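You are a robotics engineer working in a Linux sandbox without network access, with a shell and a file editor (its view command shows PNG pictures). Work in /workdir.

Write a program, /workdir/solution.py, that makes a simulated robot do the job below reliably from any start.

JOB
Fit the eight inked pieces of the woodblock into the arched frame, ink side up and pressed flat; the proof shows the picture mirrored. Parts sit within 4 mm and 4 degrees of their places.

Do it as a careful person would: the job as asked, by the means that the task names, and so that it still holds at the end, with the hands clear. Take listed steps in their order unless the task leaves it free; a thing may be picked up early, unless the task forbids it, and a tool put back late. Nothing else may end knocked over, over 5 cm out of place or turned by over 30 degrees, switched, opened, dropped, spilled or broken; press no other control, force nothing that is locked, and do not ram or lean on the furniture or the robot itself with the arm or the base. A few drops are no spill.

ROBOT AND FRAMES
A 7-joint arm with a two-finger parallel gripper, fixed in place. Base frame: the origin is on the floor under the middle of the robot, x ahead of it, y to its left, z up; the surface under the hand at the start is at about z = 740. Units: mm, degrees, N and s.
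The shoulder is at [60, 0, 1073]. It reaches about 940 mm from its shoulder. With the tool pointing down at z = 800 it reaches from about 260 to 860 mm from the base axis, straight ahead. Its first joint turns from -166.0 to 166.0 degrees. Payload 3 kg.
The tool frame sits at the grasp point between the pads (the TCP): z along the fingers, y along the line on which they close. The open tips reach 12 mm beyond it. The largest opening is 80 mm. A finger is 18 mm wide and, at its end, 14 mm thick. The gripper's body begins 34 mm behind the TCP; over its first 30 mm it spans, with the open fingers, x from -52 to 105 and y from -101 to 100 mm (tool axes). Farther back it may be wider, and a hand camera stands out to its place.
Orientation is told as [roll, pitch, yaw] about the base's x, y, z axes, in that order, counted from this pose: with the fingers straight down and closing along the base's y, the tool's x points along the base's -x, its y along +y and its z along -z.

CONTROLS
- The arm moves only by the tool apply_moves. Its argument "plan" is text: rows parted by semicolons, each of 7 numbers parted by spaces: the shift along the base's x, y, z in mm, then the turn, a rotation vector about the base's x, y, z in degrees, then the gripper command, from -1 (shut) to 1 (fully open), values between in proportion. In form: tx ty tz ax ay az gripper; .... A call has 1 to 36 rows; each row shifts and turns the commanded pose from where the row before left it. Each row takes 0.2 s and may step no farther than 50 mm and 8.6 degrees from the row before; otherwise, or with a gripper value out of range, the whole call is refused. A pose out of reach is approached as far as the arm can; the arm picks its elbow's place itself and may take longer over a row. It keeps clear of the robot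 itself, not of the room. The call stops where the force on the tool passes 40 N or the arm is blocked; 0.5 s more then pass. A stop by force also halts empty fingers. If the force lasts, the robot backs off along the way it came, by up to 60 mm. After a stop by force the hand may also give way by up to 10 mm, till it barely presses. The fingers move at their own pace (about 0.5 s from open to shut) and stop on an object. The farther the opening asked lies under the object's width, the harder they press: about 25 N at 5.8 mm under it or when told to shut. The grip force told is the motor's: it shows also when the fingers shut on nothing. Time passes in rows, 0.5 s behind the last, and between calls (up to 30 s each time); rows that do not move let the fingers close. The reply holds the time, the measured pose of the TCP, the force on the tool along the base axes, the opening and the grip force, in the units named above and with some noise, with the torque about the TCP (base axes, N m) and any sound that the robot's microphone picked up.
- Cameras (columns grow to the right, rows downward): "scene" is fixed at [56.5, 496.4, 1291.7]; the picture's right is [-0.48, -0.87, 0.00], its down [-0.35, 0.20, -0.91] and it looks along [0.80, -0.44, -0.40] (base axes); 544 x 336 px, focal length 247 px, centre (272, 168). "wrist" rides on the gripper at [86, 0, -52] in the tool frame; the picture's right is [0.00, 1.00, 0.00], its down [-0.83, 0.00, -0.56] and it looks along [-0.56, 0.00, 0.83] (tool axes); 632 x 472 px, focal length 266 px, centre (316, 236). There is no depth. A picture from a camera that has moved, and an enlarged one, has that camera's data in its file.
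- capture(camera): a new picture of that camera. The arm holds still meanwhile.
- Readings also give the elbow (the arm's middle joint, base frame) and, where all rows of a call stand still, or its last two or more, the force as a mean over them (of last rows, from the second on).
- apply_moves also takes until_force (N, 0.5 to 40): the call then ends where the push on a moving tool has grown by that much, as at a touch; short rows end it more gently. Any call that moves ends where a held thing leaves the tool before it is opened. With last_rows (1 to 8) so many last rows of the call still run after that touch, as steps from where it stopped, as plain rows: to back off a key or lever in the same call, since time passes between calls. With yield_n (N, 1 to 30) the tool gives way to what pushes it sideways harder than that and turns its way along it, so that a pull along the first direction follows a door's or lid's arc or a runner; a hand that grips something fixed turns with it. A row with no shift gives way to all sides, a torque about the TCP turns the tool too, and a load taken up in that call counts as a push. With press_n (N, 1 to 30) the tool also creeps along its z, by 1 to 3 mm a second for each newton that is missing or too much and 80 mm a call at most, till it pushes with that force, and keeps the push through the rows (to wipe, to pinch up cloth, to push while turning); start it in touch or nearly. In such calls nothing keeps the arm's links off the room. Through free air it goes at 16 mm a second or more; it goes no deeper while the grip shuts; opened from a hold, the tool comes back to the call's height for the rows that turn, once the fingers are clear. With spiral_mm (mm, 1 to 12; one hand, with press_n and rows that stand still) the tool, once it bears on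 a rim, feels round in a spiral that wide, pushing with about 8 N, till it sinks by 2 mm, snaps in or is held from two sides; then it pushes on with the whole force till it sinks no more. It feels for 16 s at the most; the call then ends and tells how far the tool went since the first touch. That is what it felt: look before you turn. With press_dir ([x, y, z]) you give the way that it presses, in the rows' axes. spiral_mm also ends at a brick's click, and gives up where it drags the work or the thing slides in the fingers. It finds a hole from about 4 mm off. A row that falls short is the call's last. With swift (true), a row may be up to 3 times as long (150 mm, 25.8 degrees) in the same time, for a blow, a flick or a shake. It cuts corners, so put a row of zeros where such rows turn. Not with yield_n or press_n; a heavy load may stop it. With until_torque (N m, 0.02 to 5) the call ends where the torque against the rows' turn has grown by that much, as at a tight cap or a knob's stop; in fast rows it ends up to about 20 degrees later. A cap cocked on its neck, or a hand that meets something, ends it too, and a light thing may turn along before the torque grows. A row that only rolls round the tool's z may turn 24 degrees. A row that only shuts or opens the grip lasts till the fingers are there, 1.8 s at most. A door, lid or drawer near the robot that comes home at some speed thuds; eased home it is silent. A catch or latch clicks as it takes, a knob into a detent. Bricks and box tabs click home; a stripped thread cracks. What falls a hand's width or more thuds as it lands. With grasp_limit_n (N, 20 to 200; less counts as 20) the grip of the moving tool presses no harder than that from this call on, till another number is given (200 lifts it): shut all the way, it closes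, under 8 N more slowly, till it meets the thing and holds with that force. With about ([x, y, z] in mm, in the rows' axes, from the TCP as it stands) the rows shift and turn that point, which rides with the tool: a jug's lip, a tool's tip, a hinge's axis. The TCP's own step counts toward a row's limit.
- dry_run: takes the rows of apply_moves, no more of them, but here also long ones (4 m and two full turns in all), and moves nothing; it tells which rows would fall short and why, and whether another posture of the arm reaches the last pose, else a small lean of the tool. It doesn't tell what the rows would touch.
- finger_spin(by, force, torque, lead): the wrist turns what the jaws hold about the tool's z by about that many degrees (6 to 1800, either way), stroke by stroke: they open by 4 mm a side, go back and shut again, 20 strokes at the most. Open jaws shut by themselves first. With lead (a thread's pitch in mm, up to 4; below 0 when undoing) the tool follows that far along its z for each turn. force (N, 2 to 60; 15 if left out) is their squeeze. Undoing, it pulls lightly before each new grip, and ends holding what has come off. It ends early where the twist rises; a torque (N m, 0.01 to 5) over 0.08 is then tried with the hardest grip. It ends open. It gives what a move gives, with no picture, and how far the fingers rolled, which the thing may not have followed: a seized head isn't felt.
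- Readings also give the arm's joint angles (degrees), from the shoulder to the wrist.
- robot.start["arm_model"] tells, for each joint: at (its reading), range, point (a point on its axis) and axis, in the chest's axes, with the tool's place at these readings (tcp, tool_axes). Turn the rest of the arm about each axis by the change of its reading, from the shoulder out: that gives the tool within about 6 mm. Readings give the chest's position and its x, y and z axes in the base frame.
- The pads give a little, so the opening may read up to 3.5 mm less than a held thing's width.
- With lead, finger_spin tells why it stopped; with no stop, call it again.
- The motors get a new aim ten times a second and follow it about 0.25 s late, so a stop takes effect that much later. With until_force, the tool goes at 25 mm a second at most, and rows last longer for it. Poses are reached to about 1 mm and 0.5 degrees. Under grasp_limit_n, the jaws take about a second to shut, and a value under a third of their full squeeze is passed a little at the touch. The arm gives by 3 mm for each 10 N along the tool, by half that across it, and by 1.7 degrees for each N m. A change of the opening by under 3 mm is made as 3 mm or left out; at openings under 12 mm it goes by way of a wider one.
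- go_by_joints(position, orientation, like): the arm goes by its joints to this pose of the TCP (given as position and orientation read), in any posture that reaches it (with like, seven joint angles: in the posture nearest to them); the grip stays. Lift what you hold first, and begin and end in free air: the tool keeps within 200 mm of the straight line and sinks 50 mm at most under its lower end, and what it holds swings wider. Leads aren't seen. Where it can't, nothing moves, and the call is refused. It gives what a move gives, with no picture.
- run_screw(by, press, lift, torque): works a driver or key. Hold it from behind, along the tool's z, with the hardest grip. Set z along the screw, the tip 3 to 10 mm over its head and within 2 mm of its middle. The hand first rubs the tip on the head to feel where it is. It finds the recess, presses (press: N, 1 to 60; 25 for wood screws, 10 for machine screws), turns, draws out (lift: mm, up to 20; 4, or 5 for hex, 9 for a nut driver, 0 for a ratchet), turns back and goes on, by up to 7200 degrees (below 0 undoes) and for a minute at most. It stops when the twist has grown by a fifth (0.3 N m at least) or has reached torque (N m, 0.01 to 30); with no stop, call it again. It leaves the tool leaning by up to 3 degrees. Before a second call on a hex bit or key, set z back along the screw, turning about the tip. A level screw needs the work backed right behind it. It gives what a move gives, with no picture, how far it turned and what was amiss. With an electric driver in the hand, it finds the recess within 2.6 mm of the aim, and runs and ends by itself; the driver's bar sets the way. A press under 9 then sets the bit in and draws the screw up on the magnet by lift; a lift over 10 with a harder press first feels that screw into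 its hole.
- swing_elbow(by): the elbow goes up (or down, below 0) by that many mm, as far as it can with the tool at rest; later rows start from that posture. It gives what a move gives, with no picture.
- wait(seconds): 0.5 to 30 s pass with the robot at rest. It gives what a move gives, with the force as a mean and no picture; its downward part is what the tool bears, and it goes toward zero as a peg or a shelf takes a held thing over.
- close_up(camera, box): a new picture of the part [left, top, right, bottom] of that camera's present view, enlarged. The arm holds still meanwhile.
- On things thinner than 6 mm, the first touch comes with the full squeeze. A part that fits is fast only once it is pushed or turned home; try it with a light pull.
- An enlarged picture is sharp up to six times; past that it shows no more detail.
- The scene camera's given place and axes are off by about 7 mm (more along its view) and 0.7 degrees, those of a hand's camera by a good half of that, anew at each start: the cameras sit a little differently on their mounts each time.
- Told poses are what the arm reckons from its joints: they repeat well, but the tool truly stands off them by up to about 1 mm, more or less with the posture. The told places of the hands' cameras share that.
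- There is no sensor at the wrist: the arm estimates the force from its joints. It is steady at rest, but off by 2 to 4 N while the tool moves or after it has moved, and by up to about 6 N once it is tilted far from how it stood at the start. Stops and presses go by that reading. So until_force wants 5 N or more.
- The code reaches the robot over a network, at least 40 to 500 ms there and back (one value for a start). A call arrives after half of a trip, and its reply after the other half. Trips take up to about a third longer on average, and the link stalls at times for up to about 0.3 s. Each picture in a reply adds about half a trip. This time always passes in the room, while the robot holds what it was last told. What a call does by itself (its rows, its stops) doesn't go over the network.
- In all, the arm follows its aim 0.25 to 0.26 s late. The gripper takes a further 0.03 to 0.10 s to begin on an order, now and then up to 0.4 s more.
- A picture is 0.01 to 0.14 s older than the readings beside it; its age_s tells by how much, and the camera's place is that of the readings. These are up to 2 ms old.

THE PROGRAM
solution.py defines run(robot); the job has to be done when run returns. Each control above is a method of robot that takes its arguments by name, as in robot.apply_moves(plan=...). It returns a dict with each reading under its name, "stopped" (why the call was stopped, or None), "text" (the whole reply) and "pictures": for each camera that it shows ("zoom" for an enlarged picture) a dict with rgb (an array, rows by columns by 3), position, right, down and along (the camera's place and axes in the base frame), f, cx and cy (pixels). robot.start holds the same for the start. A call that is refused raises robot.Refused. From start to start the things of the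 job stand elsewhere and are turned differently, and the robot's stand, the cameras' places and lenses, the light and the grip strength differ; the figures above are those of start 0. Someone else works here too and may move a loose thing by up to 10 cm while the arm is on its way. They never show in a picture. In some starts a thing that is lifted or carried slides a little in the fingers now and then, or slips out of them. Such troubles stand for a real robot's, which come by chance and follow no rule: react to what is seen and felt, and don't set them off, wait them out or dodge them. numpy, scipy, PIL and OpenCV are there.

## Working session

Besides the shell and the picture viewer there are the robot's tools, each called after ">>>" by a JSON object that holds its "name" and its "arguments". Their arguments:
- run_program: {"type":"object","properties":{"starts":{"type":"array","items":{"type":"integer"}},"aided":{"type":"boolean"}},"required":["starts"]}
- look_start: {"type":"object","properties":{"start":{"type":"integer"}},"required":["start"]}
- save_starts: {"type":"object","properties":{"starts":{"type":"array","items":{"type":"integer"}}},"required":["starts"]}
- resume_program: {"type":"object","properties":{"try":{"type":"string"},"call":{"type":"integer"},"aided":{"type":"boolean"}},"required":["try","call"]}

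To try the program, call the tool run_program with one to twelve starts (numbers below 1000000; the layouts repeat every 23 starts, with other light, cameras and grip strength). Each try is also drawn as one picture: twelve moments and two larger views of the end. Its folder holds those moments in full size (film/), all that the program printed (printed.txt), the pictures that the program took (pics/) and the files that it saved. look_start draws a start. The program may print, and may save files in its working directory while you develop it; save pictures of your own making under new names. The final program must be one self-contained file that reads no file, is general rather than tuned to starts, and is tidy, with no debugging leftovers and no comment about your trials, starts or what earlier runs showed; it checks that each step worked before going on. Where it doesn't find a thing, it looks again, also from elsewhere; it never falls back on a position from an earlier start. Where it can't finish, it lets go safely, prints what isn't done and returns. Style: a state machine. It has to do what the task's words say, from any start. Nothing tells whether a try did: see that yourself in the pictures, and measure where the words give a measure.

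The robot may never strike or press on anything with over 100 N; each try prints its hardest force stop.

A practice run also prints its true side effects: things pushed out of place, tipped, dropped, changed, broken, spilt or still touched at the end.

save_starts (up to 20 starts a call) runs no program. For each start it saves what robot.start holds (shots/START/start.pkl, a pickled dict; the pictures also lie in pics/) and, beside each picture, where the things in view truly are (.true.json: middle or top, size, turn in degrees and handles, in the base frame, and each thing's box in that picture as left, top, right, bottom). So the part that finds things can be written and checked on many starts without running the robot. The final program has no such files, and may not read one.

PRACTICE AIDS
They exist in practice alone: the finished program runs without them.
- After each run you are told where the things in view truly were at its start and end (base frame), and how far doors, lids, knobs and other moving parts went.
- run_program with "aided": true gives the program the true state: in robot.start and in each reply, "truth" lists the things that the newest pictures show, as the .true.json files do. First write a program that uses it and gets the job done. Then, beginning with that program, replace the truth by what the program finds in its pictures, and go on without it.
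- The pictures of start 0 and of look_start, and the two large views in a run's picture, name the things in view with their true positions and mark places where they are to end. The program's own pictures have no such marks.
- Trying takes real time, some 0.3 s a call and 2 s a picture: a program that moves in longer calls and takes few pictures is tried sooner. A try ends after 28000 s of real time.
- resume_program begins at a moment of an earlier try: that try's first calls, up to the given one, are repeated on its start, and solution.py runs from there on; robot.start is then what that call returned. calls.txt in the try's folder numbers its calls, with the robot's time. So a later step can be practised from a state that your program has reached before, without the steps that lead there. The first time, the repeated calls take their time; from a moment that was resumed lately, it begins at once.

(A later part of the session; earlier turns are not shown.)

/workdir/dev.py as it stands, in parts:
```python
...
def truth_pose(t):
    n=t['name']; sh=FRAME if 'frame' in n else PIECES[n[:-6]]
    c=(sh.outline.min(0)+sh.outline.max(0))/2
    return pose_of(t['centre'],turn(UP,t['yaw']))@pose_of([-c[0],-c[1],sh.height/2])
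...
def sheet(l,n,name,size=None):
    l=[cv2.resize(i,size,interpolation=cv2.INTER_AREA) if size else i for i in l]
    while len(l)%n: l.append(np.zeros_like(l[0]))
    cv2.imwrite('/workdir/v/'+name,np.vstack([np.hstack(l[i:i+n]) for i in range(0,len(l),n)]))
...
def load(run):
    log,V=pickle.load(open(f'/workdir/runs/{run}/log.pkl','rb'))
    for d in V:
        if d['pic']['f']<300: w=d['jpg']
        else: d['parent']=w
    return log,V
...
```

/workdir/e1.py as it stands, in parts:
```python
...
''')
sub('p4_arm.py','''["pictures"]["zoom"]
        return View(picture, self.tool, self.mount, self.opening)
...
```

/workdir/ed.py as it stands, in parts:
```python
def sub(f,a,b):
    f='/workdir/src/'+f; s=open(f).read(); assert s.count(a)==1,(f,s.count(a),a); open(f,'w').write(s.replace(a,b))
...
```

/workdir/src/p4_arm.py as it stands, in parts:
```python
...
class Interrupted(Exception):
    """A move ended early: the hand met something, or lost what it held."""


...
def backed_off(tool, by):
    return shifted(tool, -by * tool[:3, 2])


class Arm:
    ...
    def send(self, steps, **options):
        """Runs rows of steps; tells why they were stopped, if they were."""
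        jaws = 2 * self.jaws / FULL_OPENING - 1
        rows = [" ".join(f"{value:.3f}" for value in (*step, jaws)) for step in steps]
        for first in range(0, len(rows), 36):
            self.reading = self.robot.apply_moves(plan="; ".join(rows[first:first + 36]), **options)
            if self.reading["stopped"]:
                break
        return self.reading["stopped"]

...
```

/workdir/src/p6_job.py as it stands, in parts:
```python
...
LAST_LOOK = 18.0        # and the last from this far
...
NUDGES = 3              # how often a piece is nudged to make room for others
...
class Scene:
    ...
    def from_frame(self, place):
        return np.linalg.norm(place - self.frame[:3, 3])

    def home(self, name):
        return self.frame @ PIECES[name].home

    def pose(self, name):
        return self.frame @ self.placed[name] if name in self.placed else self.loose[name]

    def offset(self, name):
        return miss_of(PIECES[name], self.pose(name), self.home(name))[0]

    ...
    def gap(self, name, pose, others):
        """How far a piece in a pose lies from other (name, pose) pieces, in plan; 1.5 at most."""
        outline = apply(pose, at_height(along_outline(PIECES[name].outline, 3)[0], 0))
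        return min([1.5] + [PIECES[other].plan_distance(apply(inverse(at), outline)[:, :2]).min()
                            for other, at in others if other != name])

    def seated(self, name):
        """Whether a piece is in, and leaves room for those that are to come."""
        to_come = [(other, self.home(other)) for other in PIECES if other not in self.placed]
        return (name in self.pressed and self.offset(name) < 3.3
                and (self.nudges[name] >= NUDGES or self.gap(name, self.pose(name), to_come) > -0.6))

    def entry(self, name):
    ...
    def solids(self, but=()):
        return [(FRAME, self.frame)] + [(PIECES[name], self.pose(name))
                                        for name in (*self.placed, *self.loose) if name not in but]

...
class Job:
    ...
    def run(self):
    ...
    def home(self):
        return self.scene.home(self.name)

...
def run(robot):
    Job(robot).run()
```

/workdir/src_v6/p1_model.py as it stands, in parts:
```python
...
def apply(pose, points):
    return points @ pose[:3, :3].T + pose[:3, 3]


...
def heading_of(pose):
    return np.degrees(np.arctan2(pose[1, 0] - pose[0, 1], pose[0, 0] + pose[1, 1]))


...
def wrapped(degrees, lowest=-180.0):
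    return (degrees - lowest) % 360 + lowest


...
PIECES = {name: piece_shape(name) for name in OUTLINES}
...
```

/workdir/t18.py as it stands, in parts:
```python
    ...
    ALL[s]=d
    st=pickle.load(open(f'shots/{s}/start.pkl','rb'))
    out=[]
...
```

```bash
cd /workdir && awk 'length>100{print FILENAME": "FNR": "length": "$0}' src/p*.py; python - <<'E'
import ast,re,glob
src=''.join(open(f).read() for f in sorted(glob.glob('/workdir/src/p[1-9]_*.py')))
t=ast.parse(src); names=set()
for n in ast.walk(t):
    if isinstance(n,(ast.FunctionDef,ast.ClassDef)): names.add(n.name)
    if isinstance(n,ast.Name) and isinstance(n.ctx,ast.Store): names.add(n.id)
    if isinstance(n,ast.Attribute) and isinstance(n.ctx,ast.Store): names.add(n.attr)
print([n for n in names if len(re.findall(r'\b'+n+r'\b',src))<2])
for f in ast.walk(t):
    if isinstance(f,ast.FunctionDef):
        st={n.id for n in ast.walk(f) if isinstance(n,ast.Name) and isinstance(n.ctx,ast.Store)}|{a.arg for a in f.args.args}
        ld={n.id for n in ast.walk(f) if isinstance(n,ast.Name) and isinstance(n.ctx,ast.Load)}
        if st-ld-{'_','self'}: print(f.name,st-ld-{'_','self'})
E
```

```text
src/p6_job.py: 103: 101:                 and (self.nudges[name] >= NUDGES or self.gap(name, self.pose(name), to_come) > -0.6))
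src/p6_job.py: 473: 102:         goal, others = backed_off(before @ self.grasp.hold, LAST_LOOK), self.scene.solids([self.name])
src/p6_job.py: 628: 104:             if room > 4 and self.scene.from_frame(place) < 480 and 400 < self.arm.polar(place)[0] < 780:
['__post_init__']
```

```bash
cd /workdir && cat > e8.py <<'E'
from ed import *
sub('p6_job.py','''        return (name in self.pressed and self.offset(name) < 3.3
                and (self.nudges[name] >= NUDGES or self.gap(name, self.pose(name), to_come) > -0.6))
''','''        if name not in self.pressed or self.offset(name) > 3.3:
            return False
        return self.nudges[name] >= NUDGES or self.gap(name, self.pose(name), to_come) > -0.6
''')
sub('p6_job.py','''        to_come = [(other, self.home(other)) for other in PIECES if other not in self.placed]
        if name not in self.pressed or self.offset(name) > 3.3:
            return False
''','''        if name not in self.pressed or self.offset(name) > 3.3:
            return False
        to_come = [(other, self.home(other)) for other in PIECES if other not in self.placed]
''')
sub('p6_job.py','''        goal, others = backed_off(before @ self.grasp.hold, LAST_LOOK), self.scene.solids([self.name])
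''','''        goal = backed_off(before @ self.grasp.hold, LAST_LOOK)
        others = self.scene.solids(but=[self.name])
''')
sub('p6_job.py','''            if room > 4 and self.scene.from_frame(place) < 480 and 400 <''','''            near = self.scene.from_frame(place) < 480
            if room > 4 and near and 400 <''')
sub('p4_arm.py','''            self.reading = self.robot.apply_moves(plan="; ".join(rows[first:first + 36]), **options)
''','''            plan = "; ".join(rows[first:first + 36])
            try:
                self.reading = self.robot.apply_moves(plan=plan, **options)
            except self.robot.Refused as reason:
                raise Interrupted(reason) from reason
''')
sub('p4_arm.py','"""A move ended early: the hand met something, or lost what it held."""','"""A move was refused or ended early: the hand met something, or lost what it held."""')
E
python e8.py; python -c "
import numpy as np; print(np.__version__, np.isin(range(0), np.unique(np.zeros((0,2)),True,axis=0)[1]))"; python build.py; cp -r src src_v7
```

```text
2.3.5 []
1930 lines
```

>>> {"name": "run_program", "arguments": {"starts": [54,59,60,61,62,63,64,65,66,67,68,120], "aided": true}}

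```text
start 54: the program ran to its end; ended at 480 s after 250 calls; force stops 0; side effects: none; picture: runs/019_start54/film.png
truly, at the start (base frame, mm): arched block frame middle [568.0, 100.0, 762.0], turned -90.0 degrees; street piece middle [443.0, 350.0, 758.0], turned 76.0 degrees; gabled house piece middle [568.0, 466.0, 763.0], turned -49.0 degrees; stepped house piece middle [622.0, -217.0, 763.0], turned -43.0 degrees; low house piece middle [588.0, 274.0, 763.0], turned -112.0 degrees; tree piece middle [492.0, -78.0, 763.0], turned -87.0 degrees; sun piece middle [721.0, -162.0, 763.0], turned -40.0 degrees; day sky piece middle [691.0, 350.0, 763.0], turned 82.0 degrees; evening sky piece middle [766.0, 158.0, 763.0], turned -165.0 degrees; inking board middle [625.0, 100.0, 746.0], turned -90.0 degrees
truly, at the end (base frame, mm): arched block frame middle [568.0, 100.0, 762.0], turned -90.0 degrees; street piece middle [512.0, 100.0, 772.0], turned -90.0 degrees; gabled house piece middle [557.0, 176.0, 772.0], turned -90.0 degrees; stepped house piece middle [559.0, 130.0, 772.0], turned -90.0 degrees; low house piece middle [548.0, 80.0, 772.0], turned -91.0 degrees; tree piece middle [560.0, 26.0, 772.0], turned -90.0 degrees; sun piece middle [594.0, 79.0, 772.0], turned -92.0 degrees; day sky piece middle [607.0, 141.0, 772.0], turned -90.0 degrees; evening sky piece middle [609.0, 39.0, 772.0], turned -90.0 degrees; inking board middle [625.0, 100.0, 746.0], turned -90.0 degrees; woodcut proof middle [962.0, 274.0, 860.0], turned -87.0 degrees; yellow t-shirt middle [948.0, -30.0, 762.0], its own corners (two of the hem, then the upper outer ends) [[999.0, -7.0, 743.0], [944.0, -36.0, 742.0], [916.0, 32.0, 741.0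], [992.0, -145.0, 741.0]], the middle of its top edge [903.0, -65.0, 742.0], 22% lying open
seated 8 pics 68 real 526

start 59: the program ran to its end; ended at 561 s after 260 calls; force stops 0; side effects: none; picture: runs/019_start59/film.png
truly, at the start (base frame, mm): arched block frame middle [568.0, -100.0, 762.0], turned -90.0 degrees; street piece middle [497.0, 155.0, 763.0], turned 88.0 degrees; gabled house piece middle [584.0, 292.0, 760.0], turned 161.0 degrees; stepped house piece middle [773.0, -338.0, 763.0], turned -140.0 degrees; low house piece middle [583.0, 95.0, 763.0], turned -78.0 degrees; tree piece middle [421.0, -120.0, 751.0], turned 8.0 degrees; sun piece middle [507.0, -486.0, 761.0], turned -161.0 degrees; day sky piece middle [691.0, 150.0, 763.0], turned 82.0 degrees; evening sky piece middle [728.0, -73.0, 763.0], turned -37.0 degrees; inking board middle [625.0, -100.0, 746.0], turned -90.0 degrees
truly, at the end (base frame, mm): arched block frame middle [568.0, -100.0, 762.0], turned -90.0 degrees; street piece middle [512.0, -100.0, 772.0], turned -90.0 degrees; gabled house piece middle [555.0, -24.0, 772.0], turned -90.0 degrees; stepped house piece middle [559.0, -71.0, 772.0], turned -90.0 degrees; low house piece middle [548.0, -119.0, 772.0], turned -90.0 degrees; tree piece middle [561.0, -172.0, 772.0], turned -91.0 degrees; sun piece middle [593.0, -120.0, 772.0], turned -90.0 degrees; day sky piece middle [607.0, -59.0, 772.0], turned -90.0 degrees; evening sky piece middle [609.0, -159.0, 772.0], turned -90.0 degrees; inking board middle [625.0, -100.0, 746.0], turned -90.0 degrees; yellow t-shirt middle [948.0, -230.0, 762.0], its own corners (two of the hem, then the upper outer ends) [[999.0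, -207.0, 743.0], [944.0, -236.0, 742.0], [916.0, -168.0, 741.0], [992.0, -345.0, 741.0]], the middle of its top edge [903.0, -265.0, 742.0], 22% lying open; woodcut proof middle [963.0, 79.0, 860.0], turned -104.0 degrees
seated 8 pics 76 real 612

start 60: the program ran to its end; ended at 680 s after 322 calls; force stops 0; side effects: none; picture: runs/019_start60/film.png
truly, at the start (base frame, mm): arched block frame middle [618.0, 0.0, 762.0], turned -90.0 degrees; street piece middle [547.0, 255.0, 763.0], turned 88.0 degrees; gabled house piece middle [627.0, 315.0, 763.0], turned -172.0 degrees; stepped house piece middle [490.0, -288.0, 751.0], turned -177.0 degrees; low house piece middle [633.0, 195.0, 763.0], turned -78.0 degrees; tree piece middle [509.0, -196.0, 761.0], turned -99.0 degrees; sun piece middle [641.0, -375.0, 763.0], turned -69.0 degrees; day sky piece middle [768.0, 241.0, 763.0], turned -125.0 degrees; evening sky piece middle [792.0, -195.0, 763.0], turned 123.0 degrees
truly, at the end (base frame, mm): arched block frame middle [618.0, 0.0, 762.0], turned -90.0 degrees; street piece middle [562.0, 0.0, 772.0], turned -90.0 degrees; gabled house piece middle [606.0, 76.0, 772.0], turned -90.0 degrees; stepped house piece middle [608.0, 29.0, 772.0], turned -90.0 degrees; low house piece middle [598.0, -20.0, 772.0], turned -90.0 degrees; tree piece middle [610.0, -73.0, 772.0], turned -90.0 degrees; sun piece middle [642.0, -20.0, 772.0], turned -90.0 degrees; day sky piece middle [657.0, 40.0, 772.0], turned -90.0 degrees; evening sky piece middle [659.0, -61.0, 772.0], turned -91.0 degrees; inking board middle [675.0, 0.0, 746.0], turned -90.0 degrees; yellow t-shirt middle [998.0, -130.0, 762.0], its own corners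 (two of the hem, then the upper outer ends) [[1049.0, -107.0, 743.0], [994.0, -136.0, 742.0], [966.0, -68.0, 741.0], [1042.0, -245.0, 741.0]], the middle of its top edge [953.0, -165.0, 742.0], 22% lying open; woodcut proof middle [996.0, 240.0, 860.0], turned -76.0 degrees
seated 8 pics 105 real 758 close_in:step>approach approach:step>find_pieces

start 61: the program ran to its end; ended at 555 s after 295 calls; force stops 0; side effects: none; picture: runs/019_start61/film.png
truly, at the start (base frame, mm): arched block frame middle [622.0, 14.0, 762.0], turned -90.0 degrees; street piece middle [451.0, 276.0, 751.0], turned 57.0 degrees; gabled house piece middle [685.0, 388.0, 763.0], turned 23.0 degrees; stepped house piece middle [753.0, -286.0, 763.0], turned 148.0 degrees; low house piece middle [776.0, 65.0, 763.0], turned -110.0 degrees; tree piece middle [519.0, -173.0, 761.0], turned 180.0 degrees; sun piece middle [629.0, -350.0, 763.0], turned 91.0 degrees; day sky piece middle [763.0, 235.0, 763.0], turned -45.0 degrees; evening sky piece middle [800.0, -134.0, 763.0], turned -57.0 degrees; inking board middle [679.0, 14.0, 746.0], turned -90.0 degrees
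truly, at the end (base frame, mm): arched block frame middle [623.0, 14.0, 762.0], turned -90.0 degrees; street piece middle [566.0, 14.0, 772.0], turned -90.0 degrees; gabled house piece middle [610.0, 89.0, 772.0], turned -89.0 degrees; stepped house piece middle [613.0, 43.0, 772.0], turned -90.0 degrees; low house piece middle [603.0, -7.0, 772.0], turned -90.0 degrees; tree piece middle [614.0, -60.0, 772.0], turned -90.0 degrees; sun piece middle [648.0, -5.0, 772.0], turned -89.0 degrees; day sky piece middle [661.0, 54.0, 772.0], turned -89.0 degrees; evening sky piece middle [664.0, -47.0, 772.0], turned -89.0 degrees; inking board middle [680.0, 14.0, 746.0], turned -90.0 degrees; woodcut proof middle [1009.0, 191.0, 860.0], turned -69.0 degrees; yellow t-shirt middle [998.0, -130.0, 762.0], its own corners (two of the hem, then the upper outer ends) [[1049.0, -107.0, 743.0], [994.0, -136.0, 742.0], [966.0, -68.0, 741.0], [1042.0, -245.0, 741.0]], the middle of its top edge [953.0, -165.0, 742.0], 22% lying open
seated 8 pics 89 real 653 close_in:stre>approach approach:stre>find_pieces

start 62: the program ran to its end; ended at 502 s after 254 calls; force stops 0; side effects: none; picture: runs/019_start62/film.png
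truly, at the start (base frame, mm): arched block frame middle [510.0, 434.0, 762.0], turned -45.0 degrees; street piece middle [205.0, 539.0, 759.0], turned 53.0 degrees; gabled house piece middle [238.0, 684.0, 763.0], turned -49.0 degrees; stepped house piece middle [834.0, 358.0, 763.0], turned -76.0 degrees; low house piece middle [538.0, 642.0, 763.0], turned 129.0 degrees; tree piece middle [501.0, 211.0, 751.0], turned 121.0 degrees; sun piece middle [695.0, 127.0, 763.0], turned -163.0 degrees; day sky piece middle [419.0, 697.0, 763.0], turned 127.0 degrees; evening sky piece middle [664.0, 566.0, 763.0], turned 38.0 degrees; inking board middle [550.0, 475.0, 746.0], turned -45.0 degrees
truly, at the end (base frame, mm): arched block frame middle [510.0, 434.0, 762.0], turned -45.0 degrees; street piece middle [470.0, 394.0, 772.0], turned -45.0 degrees; gabled house piece middle [447.0, 479.0, 772.0], turned -45.0 degrees; stepped house piece middle [482.0, 448.0, 772.0], turned -45.0 degrees; low house piece middle [510.0, 406.0, 772.0], turned -45.0 degrees; tree piece middle [556.0, 376.0, 772.0], turned -45.0 degrees; sun piece middle [543.0, 438.0, 772.0], turned -45.0 degrees; day sky piece middle [509.0, 490.0, 772.0], turned -45.0 degrees; evening sky piece middle [581.0, 421.0, 772.0], turned -44.0 degrees; inking board middle [550.0, 475.0, 746.0], turned -45.0 degrees; woodcut proof middle [559.0, 855.0, 860.0], turned -49.0 degrees; yellow t-shirt middle [868.0, 614.0, 762.0], its own corners (two of the hem, then the upper outer ends) [[888.0, 666.0, 743.0], [870.0, 607.0, 742.0], [802.0, 635.0, 741.0], [981.0, 564.0, 741.0]], the middle of its top edge [861.0, 557.0, 742.0], 22% lying open
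seated 8 pics 70 real 525

start 63: the program ran to its end; ended at 737 s after 321 calls; force stops 0; side effects: none; picture: runs/019_start63/film.png
truly, at the start (base frame, mm): arched block frame middle [627.0, 144.0, 762.0], turned -89.0 degrees; street piece middle [567.0, 477.0, 763.0], turned 87.0 degrees; gabled house piece middle [649.0, 536.0, 759.0], turned -83.0 degrees; stepped house piece middle [607.0, -241.0, 762.0], turned 9.0 degrees; low house piece middle [674.0, 344.0, 763.0], turned 145.0 degrees; tree piece middle [452.0, -51.0, 751.0], turned 48.0 degrees; sun piece middle [746.0, -266.0, 751.0], turned 74.0 degrees; day sky piece middle [792.0, 392.0, 763.0], turned 169.0 degrees; evening sky piece middle [812.0, 175.0, 763.0], turned -113.0 degrees; inking board middle [684.0, 145.0, 746.0], turned -89.0 degrees
truly, at the end (base frame, mm): arched block frame middle [627.0, 144.0, 762.0], turned -89.0 degrees; street piece middle [571.0, 143.0, 772.0], turned -89.0 degrees; gabled house piece middle [614.0, 219.0, 772.0], turned -90.0 degrees; stepped house piece middle [617.0, 173.0, 772.0], turned -89.0 degrees; low house piece middle [608.0, 123.0, 772.0], turned -89.0 degrees; tree piece middle [620.0, 71.0, 772.0], turned -89.0 degrees; sun piece middle [654.0, 124.0, 772.0], turned -89.0 degrees; day sky piece middle [666.0, 185.0, 772.0], turned -89.0 degrees; evening sky piece middle [670.0, 85.0, 772.0], turned -89.0 degrees; inking board middle [684.0, 145.0, 746.0], turned -89.0 degrees; yellow t-shirt middle [998.0, 20.0, 762.0], its own corners (two of the hem, then the upper outer ends) [[1049.0, 43.0, 743.0], [994.0, 14.0, 742.0], [966.0, 82.0, 741.0], [1042.0, -95.0, 741.0]], the middle of its top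 edge [953.0, -15.0, 742.0], 22% lying open; woodcut proof middle [1002.0, 351.0, 860.0], turned -87.0 degrees
seated 8 pics 99 real 754 press:tree>check choose:tree>nudge nudge:tree>check carry:step!slip recover:step>find_pieces press:step>check

start 64: the program ran to its end; ended at 550 s after 252 calls; force stops 0; side effects: none; picture: runs/019_start64/film.png
truly, at the start (base frame, mm): arched block frame middle [618.0, -100.0, 762.0], turned -90.0 degrees; street piece middle [547.0, 155.0, 763.0], turned 88.0 degrees; gabled house piece middle [471.0, 197.0, 751.0], turned -40.0 degrees; stepped house piece middle [791.0, -462.0, 763.0], turned 15.0 degrees; low house piece middle [660.0, 90.0, 763.0], turned -107.0 degrees; tree piece middle [479.0, -335.0, 751.0], turned 9.0 degrees; sun piece middle [698.0, -429.0, 763.0], turned 83.0 degrees; day sky piece middle [782.0, 131.0, 763.0], turned -10.0 degrees; evening sky piece middle [775.0, -19.0, 763.0], turned 48.0 degrees; inking board middle [675.0, -100.0, 746.0], turned -90.0 degrees
truly, at the end (base frame, mm): arched block frame middle [618.0, -100.0, 762.0], turned -90.0 degrees; street piece middle [561.0, -100.0, 772.0], turned -90.0 degrees; gabled house piece middle [606.0, -24.0, 772.0], turned -90.0 degrees; stepped house piece middle [608.0, -71.0, 772.0], turned -89.0 degrees; low house piece middle [599.0, -121.0, 772.0], turned -89.0 degrees; tree piece middle [609.0, -174.0, 772.0], turned -90.0 degrees; sun piece middle [644.0, -120.0, 772.0], turned -90.0 degrees; day sky piece middle [658.0, -60.0, 772.0], turned -90.0 degrees; evening sky piece middle [659.0, -160.0, 772.0], turned -90.0 degrees; inking board middle [675.0, -100.0, 746.0], turned -90.0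 degrees; woodcut proof middle [977.0, 65.0, 860.0], turned -88.0 degrees; yellow t-shirt middle [998.0, -230.0, 762.0], its own corners (two of the hem, then the upper outer ends) [[1049.0, -207.0, 743.0], [994.0, -236.0, 742.0], [966.0, -168.0, 741.0], [1042.0, -345.0, 741.0]], the middle of its top edge [953.0, -265.0, 742.0], 22% lying open
seated 8 pics 69 real 599

start 65: the program ran to its end; ended at 636 s after 279 calls; force stops 0; side effects: none; picture: runs/019_start65/film.png
truly, at the start (base frame, mm): arched block frame middle [622.0, -83.0, 762.0], turned -5.0 degrees; street piece middle [538.0, 300.0, 763.0], turned -105.0 degrees; gabled house piece middle [709.0, 326.0, 763.0], turned -7.0 degrees; stepped house piece middle [790.0, -386.0, 763.0], turned 170.0 degrees; low house piece middle [810.0, 64.0, 763.0], turned -160.0 degrees; tree piece middle [465.0, -289.0, 751.0], turned -179.0 degrees; sun piece middle [691.0, -360.0, 763.0], turned 60.0 degrees; day sky piece middle [751.0, 173.0, 763.0], turned -30.0 degrees; evening sky piece middle [829.0, -206.0, 763.0], turned 130.0 degrees; inking board middle [675.0, -50.0, 746.0], turned -90.0 degrees
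truly, at the end (base frame, mm): arched block frame middle [622.0, -83.0, 762.0], turned -5.0 degrees; street piece middle [618.0, -140.0, 772.0], turned -5.0 degrees; gabled house piece middle [546.0, -89.0, 772.0], turned -5.0 degrees; stepped house piece middle [592.0, -91.0, 772.0], turned -5.0 degrees; low house piece middle [641.0, -104.0, 772.0], turned -5.0 degrees; tree piece middle [694.0, -98.0, 772.0], turned -5.0 degrees; sun piece middle [644.0, -58.0, 772.0], turned -4.0 degrees; day sky piece middle [586.0, -41.0, 772.0], turned -4.0 degrees; evening sky piece middle [686.0, -47.0, 772.0], turned -5.0 degrees; inking board middle [675.0, -50.0, 746.0], turned -90.0 degrees; yellow t-shirt middle [998.0, -180.0, 762.0], its own corners (two of the hem, then the upper outer ends) [[1049.0, -157.0, 743.0], [994.0, -186.0, 742.0], [966.0, -118.0, 741.0], [1042.0, -295.0, 741.0]], the middle of its top edge [953.0, -215.0, 742.0], 22% lying open
seated 8 pics 74 real 646 press:step>check choose:step>nudge nudge:step>check press:even>check

start 66: the program ran to its end; ended at 652 s after 346 calls; force stops 0; side effects: none; picture: runs/019_start66/film.png
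truly, at the start (base frame, mm): arched block frame middle [568.0, 200.0, 762.0], turned -90.0 degrees; street piece middle [473.0, 531.0, 763.0], turned 66.0 degrees; gabled house piece middle [581.0, 463.0, 763.0], turned 18.0 degrees; stepped house piece middle [591.0, -92.0, 763.0], turned 100.0 degrees; low house piece middle [754.0, 204.0, 763.0], turned -2.0 degrees; tree piece middle [417.0, 283.0, 751.0], turned 35.0 degrees; sun piece middle [437.0, -88.0, 751.0], turned -44.0 degrees; day sky piece middle [713.0, 426.0, 763.0], turned -126.0 degrees; evening sky piece middle [787.0, 106.0, 761.0], turned -43.0 degrees; inking board middle [625.0, 200.0, 746.0], turned -90.0 degrees
truly, at the end (base frame, mm): arched block frame middle [568.0, 200.0, 762.0], turned -90.0 degrees; street piece middle [511.0, 200.0, 772.0], turned -90.0 degrees; gabled house piece middle [556.0, 276.0, 772.0], turned -90.0 degrees; stepped house piece middle [557.0, 229.0, 772.0], turned -90.0 degrees; low house piece middle [549.0, 180.0, 772.0], turned -90.0 degrees; tree piece middle [559.0, 128.0, 772.0], turned -90.0 degrees; sun piece middle [594.0, 180.0, 772.0], turned -91.0 degrees; day sky piece middle [607.0, 240.0, 772.0], turned -90.0 degrees; evening sky piece middle [610.0, 140.0, 772.0], turned -90.0 degrees; inking board middle [625.0, 200.0, 746.0], turned -90.0 degrees; yellow t-shirt middle [948.0, 70.0, 762.0], its own corners (two of the hem, then the upper outer ends) [[999.0, 93.0, 743.0], [944.0, 64.0, 742.0], [916.0, 132.0, 741.0], [992.0, -45.0, 741.0]], the middle of its top edge [903.0, 35.0, 742.0], 22% lying open
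seated 8 pics 118 real 741 carry:stre!slip recover:stre>find_pieces take:tree!slip recover:tree>find_pieces approach:step>find_pieces carry:even!slip recover:even>find_pieces

start 67: the program ran to its end; ended at 570 s after 260 calls; force stops 0; side effects: none; picture: runs/019_start67/film.png
truly, at the start (base frame, mm): arched block frame middle [503.0, 448.0, 762.0], turned -46.0 degrees; street piece middle [215.0, 647.0, 763.0], turned -2.0 degrees; gabled house piece middle [304.0, 767.0, 763.0], turned -31.0 degrees; stepped house piece middle [620.0, 130.0, 757.0], turned -66.0 degrees; low house piece middle [556.0, 619.0, 763.0], turned -74.0 degrees; tree piece middle [458.0, 258.0, 751.0], turned 109.0 degrees; sun piece middle [776.0, 137.0, 751.0], turned 101.0 degrees; day sky piece middle [407.0, 691.0, 763.0], turned -118.0 degrees; evening sky piece middle [709.0, 503.0, 763.0], turned -43.0 degrees; inking board middle [545.0, 487.0, 746.0], turned -46.0 degrees
truly, at the end (base frame, mm): arched block frame middle [504.0, 448.0, 762.0], turned -46.0 degrees; street piece middle [463.0, 409.0, 772.0], turned -46.0 degrees; gabled house piece middle [442.0, 495.0, 772.0], turned -46.0 degrees; stepped house piece middle [476.0, 462.0, 772.0], turned -46.0 degrees; low house piece middle [503.0, 419.0, 772.0], turned -46.0 degrees; tree piece middle [548.0, 389.0, 772.0], turned -46.0 degrees; sun piece middle [536.0, 451.0, 772.0], turned -46.0 degrees; day sky piece middle [504.0, 504.0, 772.0], turned -46.0 degrees; evening sky piece middle [575.0, 433.0, 772.0], turned -46.0 degrees; inking board middle [545.0, 487.0, 746.0], turned -46.0 degrees; woodcut proof middle [641.0, 844.0, 860.0], turned -31.0 degrees;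 yellow t-shirt middle [869.0, 614.0, 762.0], its own corners (two of the hem, then the upper outer ends) [[888.0, 666.0, 743.0], [870.0, 607.0, 742.0], [802.0, 635.0, 741.0], [981.0, 563.0, 741.0]], the middle of its top edge [861.0, 557.0, 742.0], 22% lying open
seated 8 pics 73 real 595 choose:step>nudge nudge:step>check choose:low >nudge nudge:low >check approach:even>find_pieces

start 68: the program ran to its end; ended at 561 s after 266 calls; force stops 0; side effects: none; picture: runs/019_start68/film.png
truly, at the start (base frame, mm): arched block frame middle [575.0, 66.0, 762.0], turned -89.0 degrees; street piece middle [477.0, 379.0, 763.0], turned -112.0 degrees; gabled house piece middle [572.0, 414.0, 763.0], turned -180.0 degrees; stepped house piece middle [717.0, -259.0, 763.0], turned -68.0 degrees; low house piece middle [704.0, 147.0, 763.0], turned -8.0 degrees; tree piece middle [407.0, 30.0, 751.0], turned 31.0 degrees; sun piece middle [661.0, -346.0, 751.0], turned 32.0 degrees; day sky piece middle [711.0, 293.0, 763.0], turned -67.0 degrees; evening sky piece middle [608.0, -162.0, 763.0], turned 24.0 degrees; inking board middle [632.0, 67.0, 746.0], turned -89.0 degrees
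truly, at the end (base frame, mm): arched block frame middle [575.0, 66.0, 762.0], turned -89.0 degrees; street piece middle [518.0, 65.0, 772.0], turned -89.0 degrees; gabled house piece middle [561.0, 142.0, 772.0], turned -88.0 degrees; stepped house piece middle [564.0, 95.0, 772.0], turned -89.0 degrees; low house piece middle [556.0, 46.0, 772.0], turned -89.0 degrees; tree piece middle [569.0, -7.0, 772.0], turned -89.0 degrees; sun piece middle [601.0, 46.0, 772.0], turned -88.0 degrees; day sky piece middle [612.0, 107.0, 772.0], turned -89.0 degrees; evening sky piece middle [618.0, 7.0, 772.0], turned -89.0 degrees; inking board middle [632.0, 67.0, 746.0], turned -89.0 degrees; yellow t-shirt middle [948.0, -80.0, 762.0], its own corners (two of the hem, then the upper outer ends) [[999.0, -57.0, 743.0], [944.0, -86.0, 742.0], [916.0, -18.0, 741.0], [992.0, -195.0, 741.0]], the middle of its top edge [903.0, -115.0, 742.0], 22% lying open; woodcut proof middle [949.0, 316.0, 860.0], turned -105.0 degrees
seated 8 pics 70 real 582 press:tree>check choose:tree>nudge nudge:tree>check

start 120: the program ran to its end; ended at 622 s after 302 calls; force stops 0; side effects: none; picture: runs/019_start120/film.png
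truly, at the start (base frame, mm): arched block frame middle [627.0, -48.0, 762.0], turned -90.0 degrees; street piece middle [498.0, 205.0, 753.0], turned 88.0 degrees; gabled house piece middle [663.0, 356.0, 758.0], turned 27.0 degrees; stepped house piece middle [784.0, -333.0, 763.0], turned 148.0 degrees; low house piece middle [800.0, 21.0, 763.0], turned -85.0 degrees; tree piece middle [464.0, -233.0, 751.0], turned -160.0 degrees; sun piece middle [584.0, -413.0, 763.0], turned 143.0 degrees; day sky piece middle [780.0, 188.0, 763.0], turned 180.0 degrees; evening sky piece middle [821.0, -119.0, 763.0], turned 140.0 degrees
truly, at the end (base frame, mm): arched block frame middle [627.0, -48.0, 762.0], turned -90.0 degrees; street piece middle [571.0, -48.0, 772.0], turned -91.0 degrees; gabled house piece middle [616.0, 29.0, 772.0], turned -91.0 degrees; stepped house piece middle [617.0, -19.0, 772.0], turned -91.0 degrees; low house piece middle [607.0, -67.0, 772.0], turned -91.0 degrees; tree piece middle [618.0, -121.0, 772.0], turned -91.0 degrees; sun piece middle [653.0, -69.0, 772.0], turned -90.0 degrees; day sky piece middle [667.0, -9.0, 772.0], turned -91.0 degrees; evening sky piece middle [668.0, -109.0, 772.0], turned -91.0 degrees; inking board middle [684.0, -48.0, 746.0], turned -90.0 degrees; yellow t-shirt middle [998.0, -180.0, 762.0], its own corners (two of the hem, then the upper outer ends) [[1049.0, -157.0, 743.0], [994.0, -186.0, 742.0], [966.0, -118.0, 741.0], [1042.0, -295.0, 741.0]], the middle of its top edge [953.0, -215.0, 742.0], 22% lying open; woodcut proof middle [1005.0, 179.0, 860.0], turned -77.0 degrees
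seated 8 pics 96 real 751 take:stre>set_aside set_aside:stre>push_over push_over:stre>find_pieces press:gabl>check choose:gabl>nudge nudge:gabl>check press:day >check
```

```bash
cd /workdir && cat > t66.py <<'E'
from dev import *
from multiprocessing import Pool
def one(run):
    log,V=load(run[5:]); T=V[-1]['truth']; F=truth_pose([t for k,t in T.items() if 'frame' in k][0]); out=[]
    for n,sh in PIECES.items():
        t=T[n+' piece']; c=np.r_[(sh.outline.min(0)+sh.outline.max(0))/2,-11]
        out.append((np.linalg.norm((apply(F@sh.home,c)-t['centre'])[:2]),abs(wrapped(t['yaw']-heading_of(F))),abs(t['centre'][2]-772),t['tilt']))
    last=[l for l in open(run+'/trace.txt') if '] check' in l][-1]
    import re
    own=[abs(float(m.split(',')[-1])) for m in re.findall(r'\[([^\]]*)\]',last.split(' off ')[1])]
    return run,np.array(out),own
with Pool(2) as P: R=P.map(one,sorted(glob.glob('runs/%s_start*'%sys.argv[1])),1)
ok=[r for r in R if r[1][:,0].max()<8]; print(len(ok),'of',len(R),[r[0] for r in R if r[1][:,0].max()>=8])
A=np.array([r[1] for r in ok]); print('max mm',A[...,0].max(0),'\nmax deg',A[...,1].max(0),'\nz',A[...,2].max(0),'tilt',A[...,3].max(0)); print('own worst deg',np.sort(np.concatenate([r[2] for r in ok]))[-8:])
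E
python t66.py '01[245789]'; ls runs/019_start54; tail -3 runs/019_start54/printed.txt | cut -c1-200
```

```text
56 of 60 ['runs/015_start25', 'runs/015_start28', 'runs/017_start45', 'runs/018_start54']
max mm [1.28 2.19 1.81 1.99 1.42 1.5  1.62 2.06] 
max deg [1. 1. 1. 1. 1. 1. 1. 2.] 
z [0. 0. 0. 0. 0. 0. 0. 0.] tilt [0. 0. 0. 0. 0. 0. 0. 0.]
own worst deg [1.  1.  1.  1.  1.1 1.2 1.6 1.8]
calls.txt
film
film.png
log.pkl
pics
printed.txt
solution.py
trace.txt
seated 8 pics 68 real 526 
```

>>> {"name": "save_starts", "arguments": {"starts": [200,201,202,203,204,205,206,207,208,209,210,211,212,213,214,215,216,217,218,219]}}

```text
shots/200: start.pkl, pics/000_scene.true.json, pics/000_wrist.true.json
shots/201: start.pkl, pics/000_scene.true.json, pics/000_wrist.true.json
shots/202: start.pkl, pics/000_scene.true.json, pics/000_wrist.true.json
shots/203: start.pkl, pics/000_scene.true.json, pics/000_wrist.true.json
shots/204: start.pkl, pics/000_scene.true.json, pics/000_wrist.true.json
shots/205: start.pkl, pics/000_scene.true.json, pics/000_wrist.true.json
shots/206: start.pkl, pics/000_scene.true.json, pics/000_wrist.true.json
shots/207: start.pkl, pics/000_scene.true.json, pics/000_wrist.true.json
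shots/208: start.pkl, pics/000_scene.true.json, pics/000_wrist.true.json
shots/209: start.pkl, pics/000_scene.true.json, pics/000_wrist.true.json
shots/210: start.pkl, pics/000_scene.true.json, pics/000_wrist.true.json
shots/211: start.pkl, pics/000_scene.true.json, pics/000_wrist.true.json
shots/212: start.pkl, pics/000_scene.true.json, pics/000_wrist.true.json
shots/213: start.pkl, pics/000_scene.true.json, pics/000_wrist.true.json
shots/214: start.pkl, pics/000_scene.true.json, pics/000_wrist.true.json
shots/215: start.pkl, pics/000_scene.true.json, pics/000_wrist.true.json
shots/216: start.pkl, pics/000_scene.true.json, pics/000_wrist.true.json
shots/217: start.pkl, pics/000_scene.true.json, pics/000_wrist.true.json
shots/218: start.pkl, pics/000_scene.true.json, pics/000_wrist.true.json
shots/219: start.pkl, pics/000_scene.true.json, pics/000_wrist.true.json
```

>>> {"name": "save_starts", "arguments": {"starts": [220,221,222,223,224,225,226,227,228,229,230,231,232,233,234,235,236,237,238,239]}}

```text
shots/220: start.pkl, pics/000_scene.true.json, pics/000_wrist.true.json
shots/221: start.pkl, pics/000_scene.true.json, pics/000_wrist.true.json
shots/222: start.pkl, pics/000_scene.true.json, pics/000_wrist.true.json
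shots/223: start.pkl, pics/000_scene.true.json, pics/000_wrist.true.json
shots/224: start.pkl, pics/000_scene.true.json, pics/000_wrist.true.json
shots/225: start.pkl, pics/000_scene.true.json, pics/000_wrist.true.json
shots/226: start.pkl, pics/000_scene.true.json, pics/000_wrist.true.json
shots/227: start.pkl, pics/000_scene.true.json, pics/000_wrist.true.json
shots/228: start.pkl, pics/000_scene.true.json, pics/000_wrist.true.json
shots/229: start.pkl, pics/000_scene.true.json, pics/000_wrist.true.json
shots/230: start.pkl, pics/000_scene.true.json, pics/000_wrist.true.json
shots/231: start.pkl, pics/000_scene.true.json, pics/000_wrist.true.json
shots/232: start.pkl, pics/000_scene.true.json, pics/000_wrist.true.json
shots/233: start.pkl, pics/000_scene.true.json, pics/000_wrist.true.json
shots/234: start.pkl, pics/000_scene.true.json, pics/000_wrist.true.json
shots/235: start.pkl, pics/000_scene.true.json, pics/000_wrist.true.json
shots/236: start.pkl, pics/000_scene.true.json, pics/000_wrist.true.json
shots/237: start.pkl, pics/000_scene.true.json, pics/000_wrist.true.json
shots/238: start.pkl, pics/000_scene.true.json, pics/000_wrist.true.json
shots/239: start.pkl, pics/000_scene.true.json, pics/000_wrist.true.json
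```

>>> {"name": "save_starts", "arguments": {"starts": [240,241,242,243,244,245,246,247,248,249,250,251,252,253,254,255,256,257,258,259]}}

```text
shots/240: start.pkl, pics/000_scene.true.json, pics/000_wrist.true.json
shots/241: start.pkl, pics/000_scene.true.json, pics/000_wrist.true.json
shots/242: start.pkl, pics/000_scene.true.json, pics/000_wrist.true.json
shots/243: start.pkl, pics/000_scene.true.json, pics/000_wrist.true.json
shots/244: start.pkl, pics/000_scene.true.json, pics/000_wrist.true.json
shots/245: start.pkl, pics/000_scene.true.json, pics/000_wrist.true.json
shots/246: start.pkl, pics/000_scene.true.json, pics/000_wrist.true.json
shots/247: start.pkl, pics/000_scene.true.json, pics/000_wrist.true.json
shots/248: start.pkl, pics/000_scene.true.json, pics/000_wrist.true.json
shots/249: start.pkl, pics/000_scene.true.json, pics/000_wrist.true.json
shots/250: start.pkl, pics/000_scene.true.json, pics/000_wrist.true.json
shots/251: start.pkl, pics/000_scene.true.json, pics/000_wrist.true.json
shots/252: start.pkl, pics/000_scene.true.json, pics/000_wrist.true.json
shots/253: start.pkl, pics/000_scene.true.json, pics/000_wrist.true.json
shots/254: start.pkl, pics/000_scene.true.json, pics/000_wrist.true.json
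shots/255: start.pkl, pics/000_scene.true.json, pics/000_wrist.true.json
shots/256: start.pkl, pics/000_scene.true.json, pics/000_wrist.true.json
shots/257: start.pkl, pics/000_scene.true.json, pics/000_wrist.true.json
shots/258: start.pkl, pics/000_scene.true.json, pics/000_wrist.true.json
shots/259: start.pkl, pics/000_scene.true.json, pics/000_wrist.true.json
```

>>> {"name": "save_starts", "arguments": {"starts": [260,261,262,263,264,265,266,267,268,269,270,271,272,273,274,275,276,277,278,279]}}

```text
shots/260: start.pkl, pics/000_scene.true.json, pics/000_wrist.true.json
shots/261: start.pkl, pics/000_scene.true.json, pics/000_wrist.true.json
shots/262: start.pkl, pics/000_scene.true.json, pics/000_wrist.true.json
shots/263: start.pkl, pics/000_scene.true.json, pics/000_wrist.true.json
shots/264: start.pkl, pics/000_scene.true.json, pics/000_wrist.true.json
shots/265: start.pkl, pics/000_scene.true.json, pics/000_wrist.true.json
shots/266: start.pkl, pics/000_scene.true.json, pics/000_wrist.true.json
shots/267: start.pkl, pics/000_scene.true.json, pics/000_wrist.true.json
shots/268: start.pkl, pics/000_scene.true.json, pics/000_wrist.true.json
shots/269: start.pkl, pics/000_scene.true.json, pics/000_wrist.true.json
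shots/270: start.pkl, pics/000_scene.true.json, pics/000_wrist.true.json
shots/271: start.pkl, pics/000_scene.true.json, pics/000_wrist.true.json
shots/272: start.pkl, pics/000_scene.true.json, pics/000_wrist.true.json
shots/273: start.pkl, pics/000_scene.true.json, pics/000_wrist.true.json
shots/274: start.pkl, pics/000_scene.true.json, pics/000_wrist.true.json
shots/275: start.pkl, pics/000_scene.true.json, pics/000_wrist.true.json
shots/276: start.pkl, pics/000_scene.true.json, pics/000_wrist.true.json
shots/277: start.pkl, pics/000_scene.true.json, pics/000_wrist.true.json
shots/278: start.pkl, pics/000_scene.true.json, pics/000_wrist.true.json
shots/279: start.pkl, pics/000_scene.true.json, pics/000_wrist.true.json
```

>>> {"name": "save_starts", "arguments": {"starts": [280,281,282,283,284,285,286,287,288,289,290,291,292,293,294,295,296,297,298,299]}}

```text
shots/280: start.pkl, pics/000_scene.true.json, pics/000_wrist.true.json
shots/281: start.pkl, pics/000_scene.true.json, pics/000_wrist.true.json
shots/282: start.pkl, pics/000_scene.true.json, pics/000_wrist.true.json
shots/283: start.pkl, pics/000_scene.true.json, pics/000_wrist.true.json
shots/284: start.pkl, pics/000_scene.true.json, pics/000_wrist.true.json
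shots/285: start.pkl, pics/000_scene.true.json, pics/000_wrist.true.json
shots/286: start.pkl, pics/000_scene.true.json, pics/000_wrist.true.json
shots/287: start.pkl, pics/000_scene.true.json, pics/000_wrist.true.json
shots/288: start.pkl, pics/000_scene.true.json, pics/000_wrist.true.json
shots/289: start.pkl, pics/000_scene.true.json, pics/000_wrist.true.json
shots/290: start.pkl, pics/000_scene.true.json, pics/000_wrist.true.json
shots/291: start.pkl, pics/000_scene.true.json, pics/000_wrist.true.json
shots/292: start.pkl, pics/000_scene.true.json, pics/000_wrist.true.json
shots/293: start.pkl, pics/000_scene.true.json, pics/000_wrist.true.json
shots/294: start.pkl, pics/000_scene.true.json, pics/000_wrist.true.json
shots/295: start.pkl, pics/000_scene.true.json, pics/000_wrist.true.json
shots/296: start.pkl, pics/000_scene.true.json, pics/000_wrist.true.json
shots/297: start.pkl, pics/000_scene.true.json, pics/000_wrist.true.json
shots/298: start.pkl, pics/000_scene.true.json, pics/000_wrist.true.json
shots/299: start.pkl, pics/000_scene.true.json, pics/000_wrist.true.json
```

```bash
cd /workdir && cat > t67.py <<'E'
from dev import *
ims=[]
for s in range(int(sys.argv[1]),int(sys.argv[1])+100):
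    st=pickle.load(open(f'shots/{s}/start.pkl','rb')); p=st['pictures']['scene']; rgb=np.asarray(p['rgb'])
    import json
    T=json.load(open(f'shots/{s}/pics/000_scene.true.json')); T=T if isinstance(T,list) else T.get('things',T)
    B=np.array([t['box'] for t in T if 'piece' in t['name'] or 'frame' in t['name']]); l,t_=np.maximum(B[:,:2].min(0)-6,0).astype(int); r,b=(B[:,2:].max(0)+6).astype(int)
    im=cv2.resize(rgb[t_:b,l:r,::-1],(196,130),interpolation=cv2.INTER_AREA); cv2.putText(im,str(s),(2,14),0,.5,(255,0,0),2); ims.append(im)
sheet(ims,10,'a.png')
E
python t67.py 200
```

```text
(no output)
```

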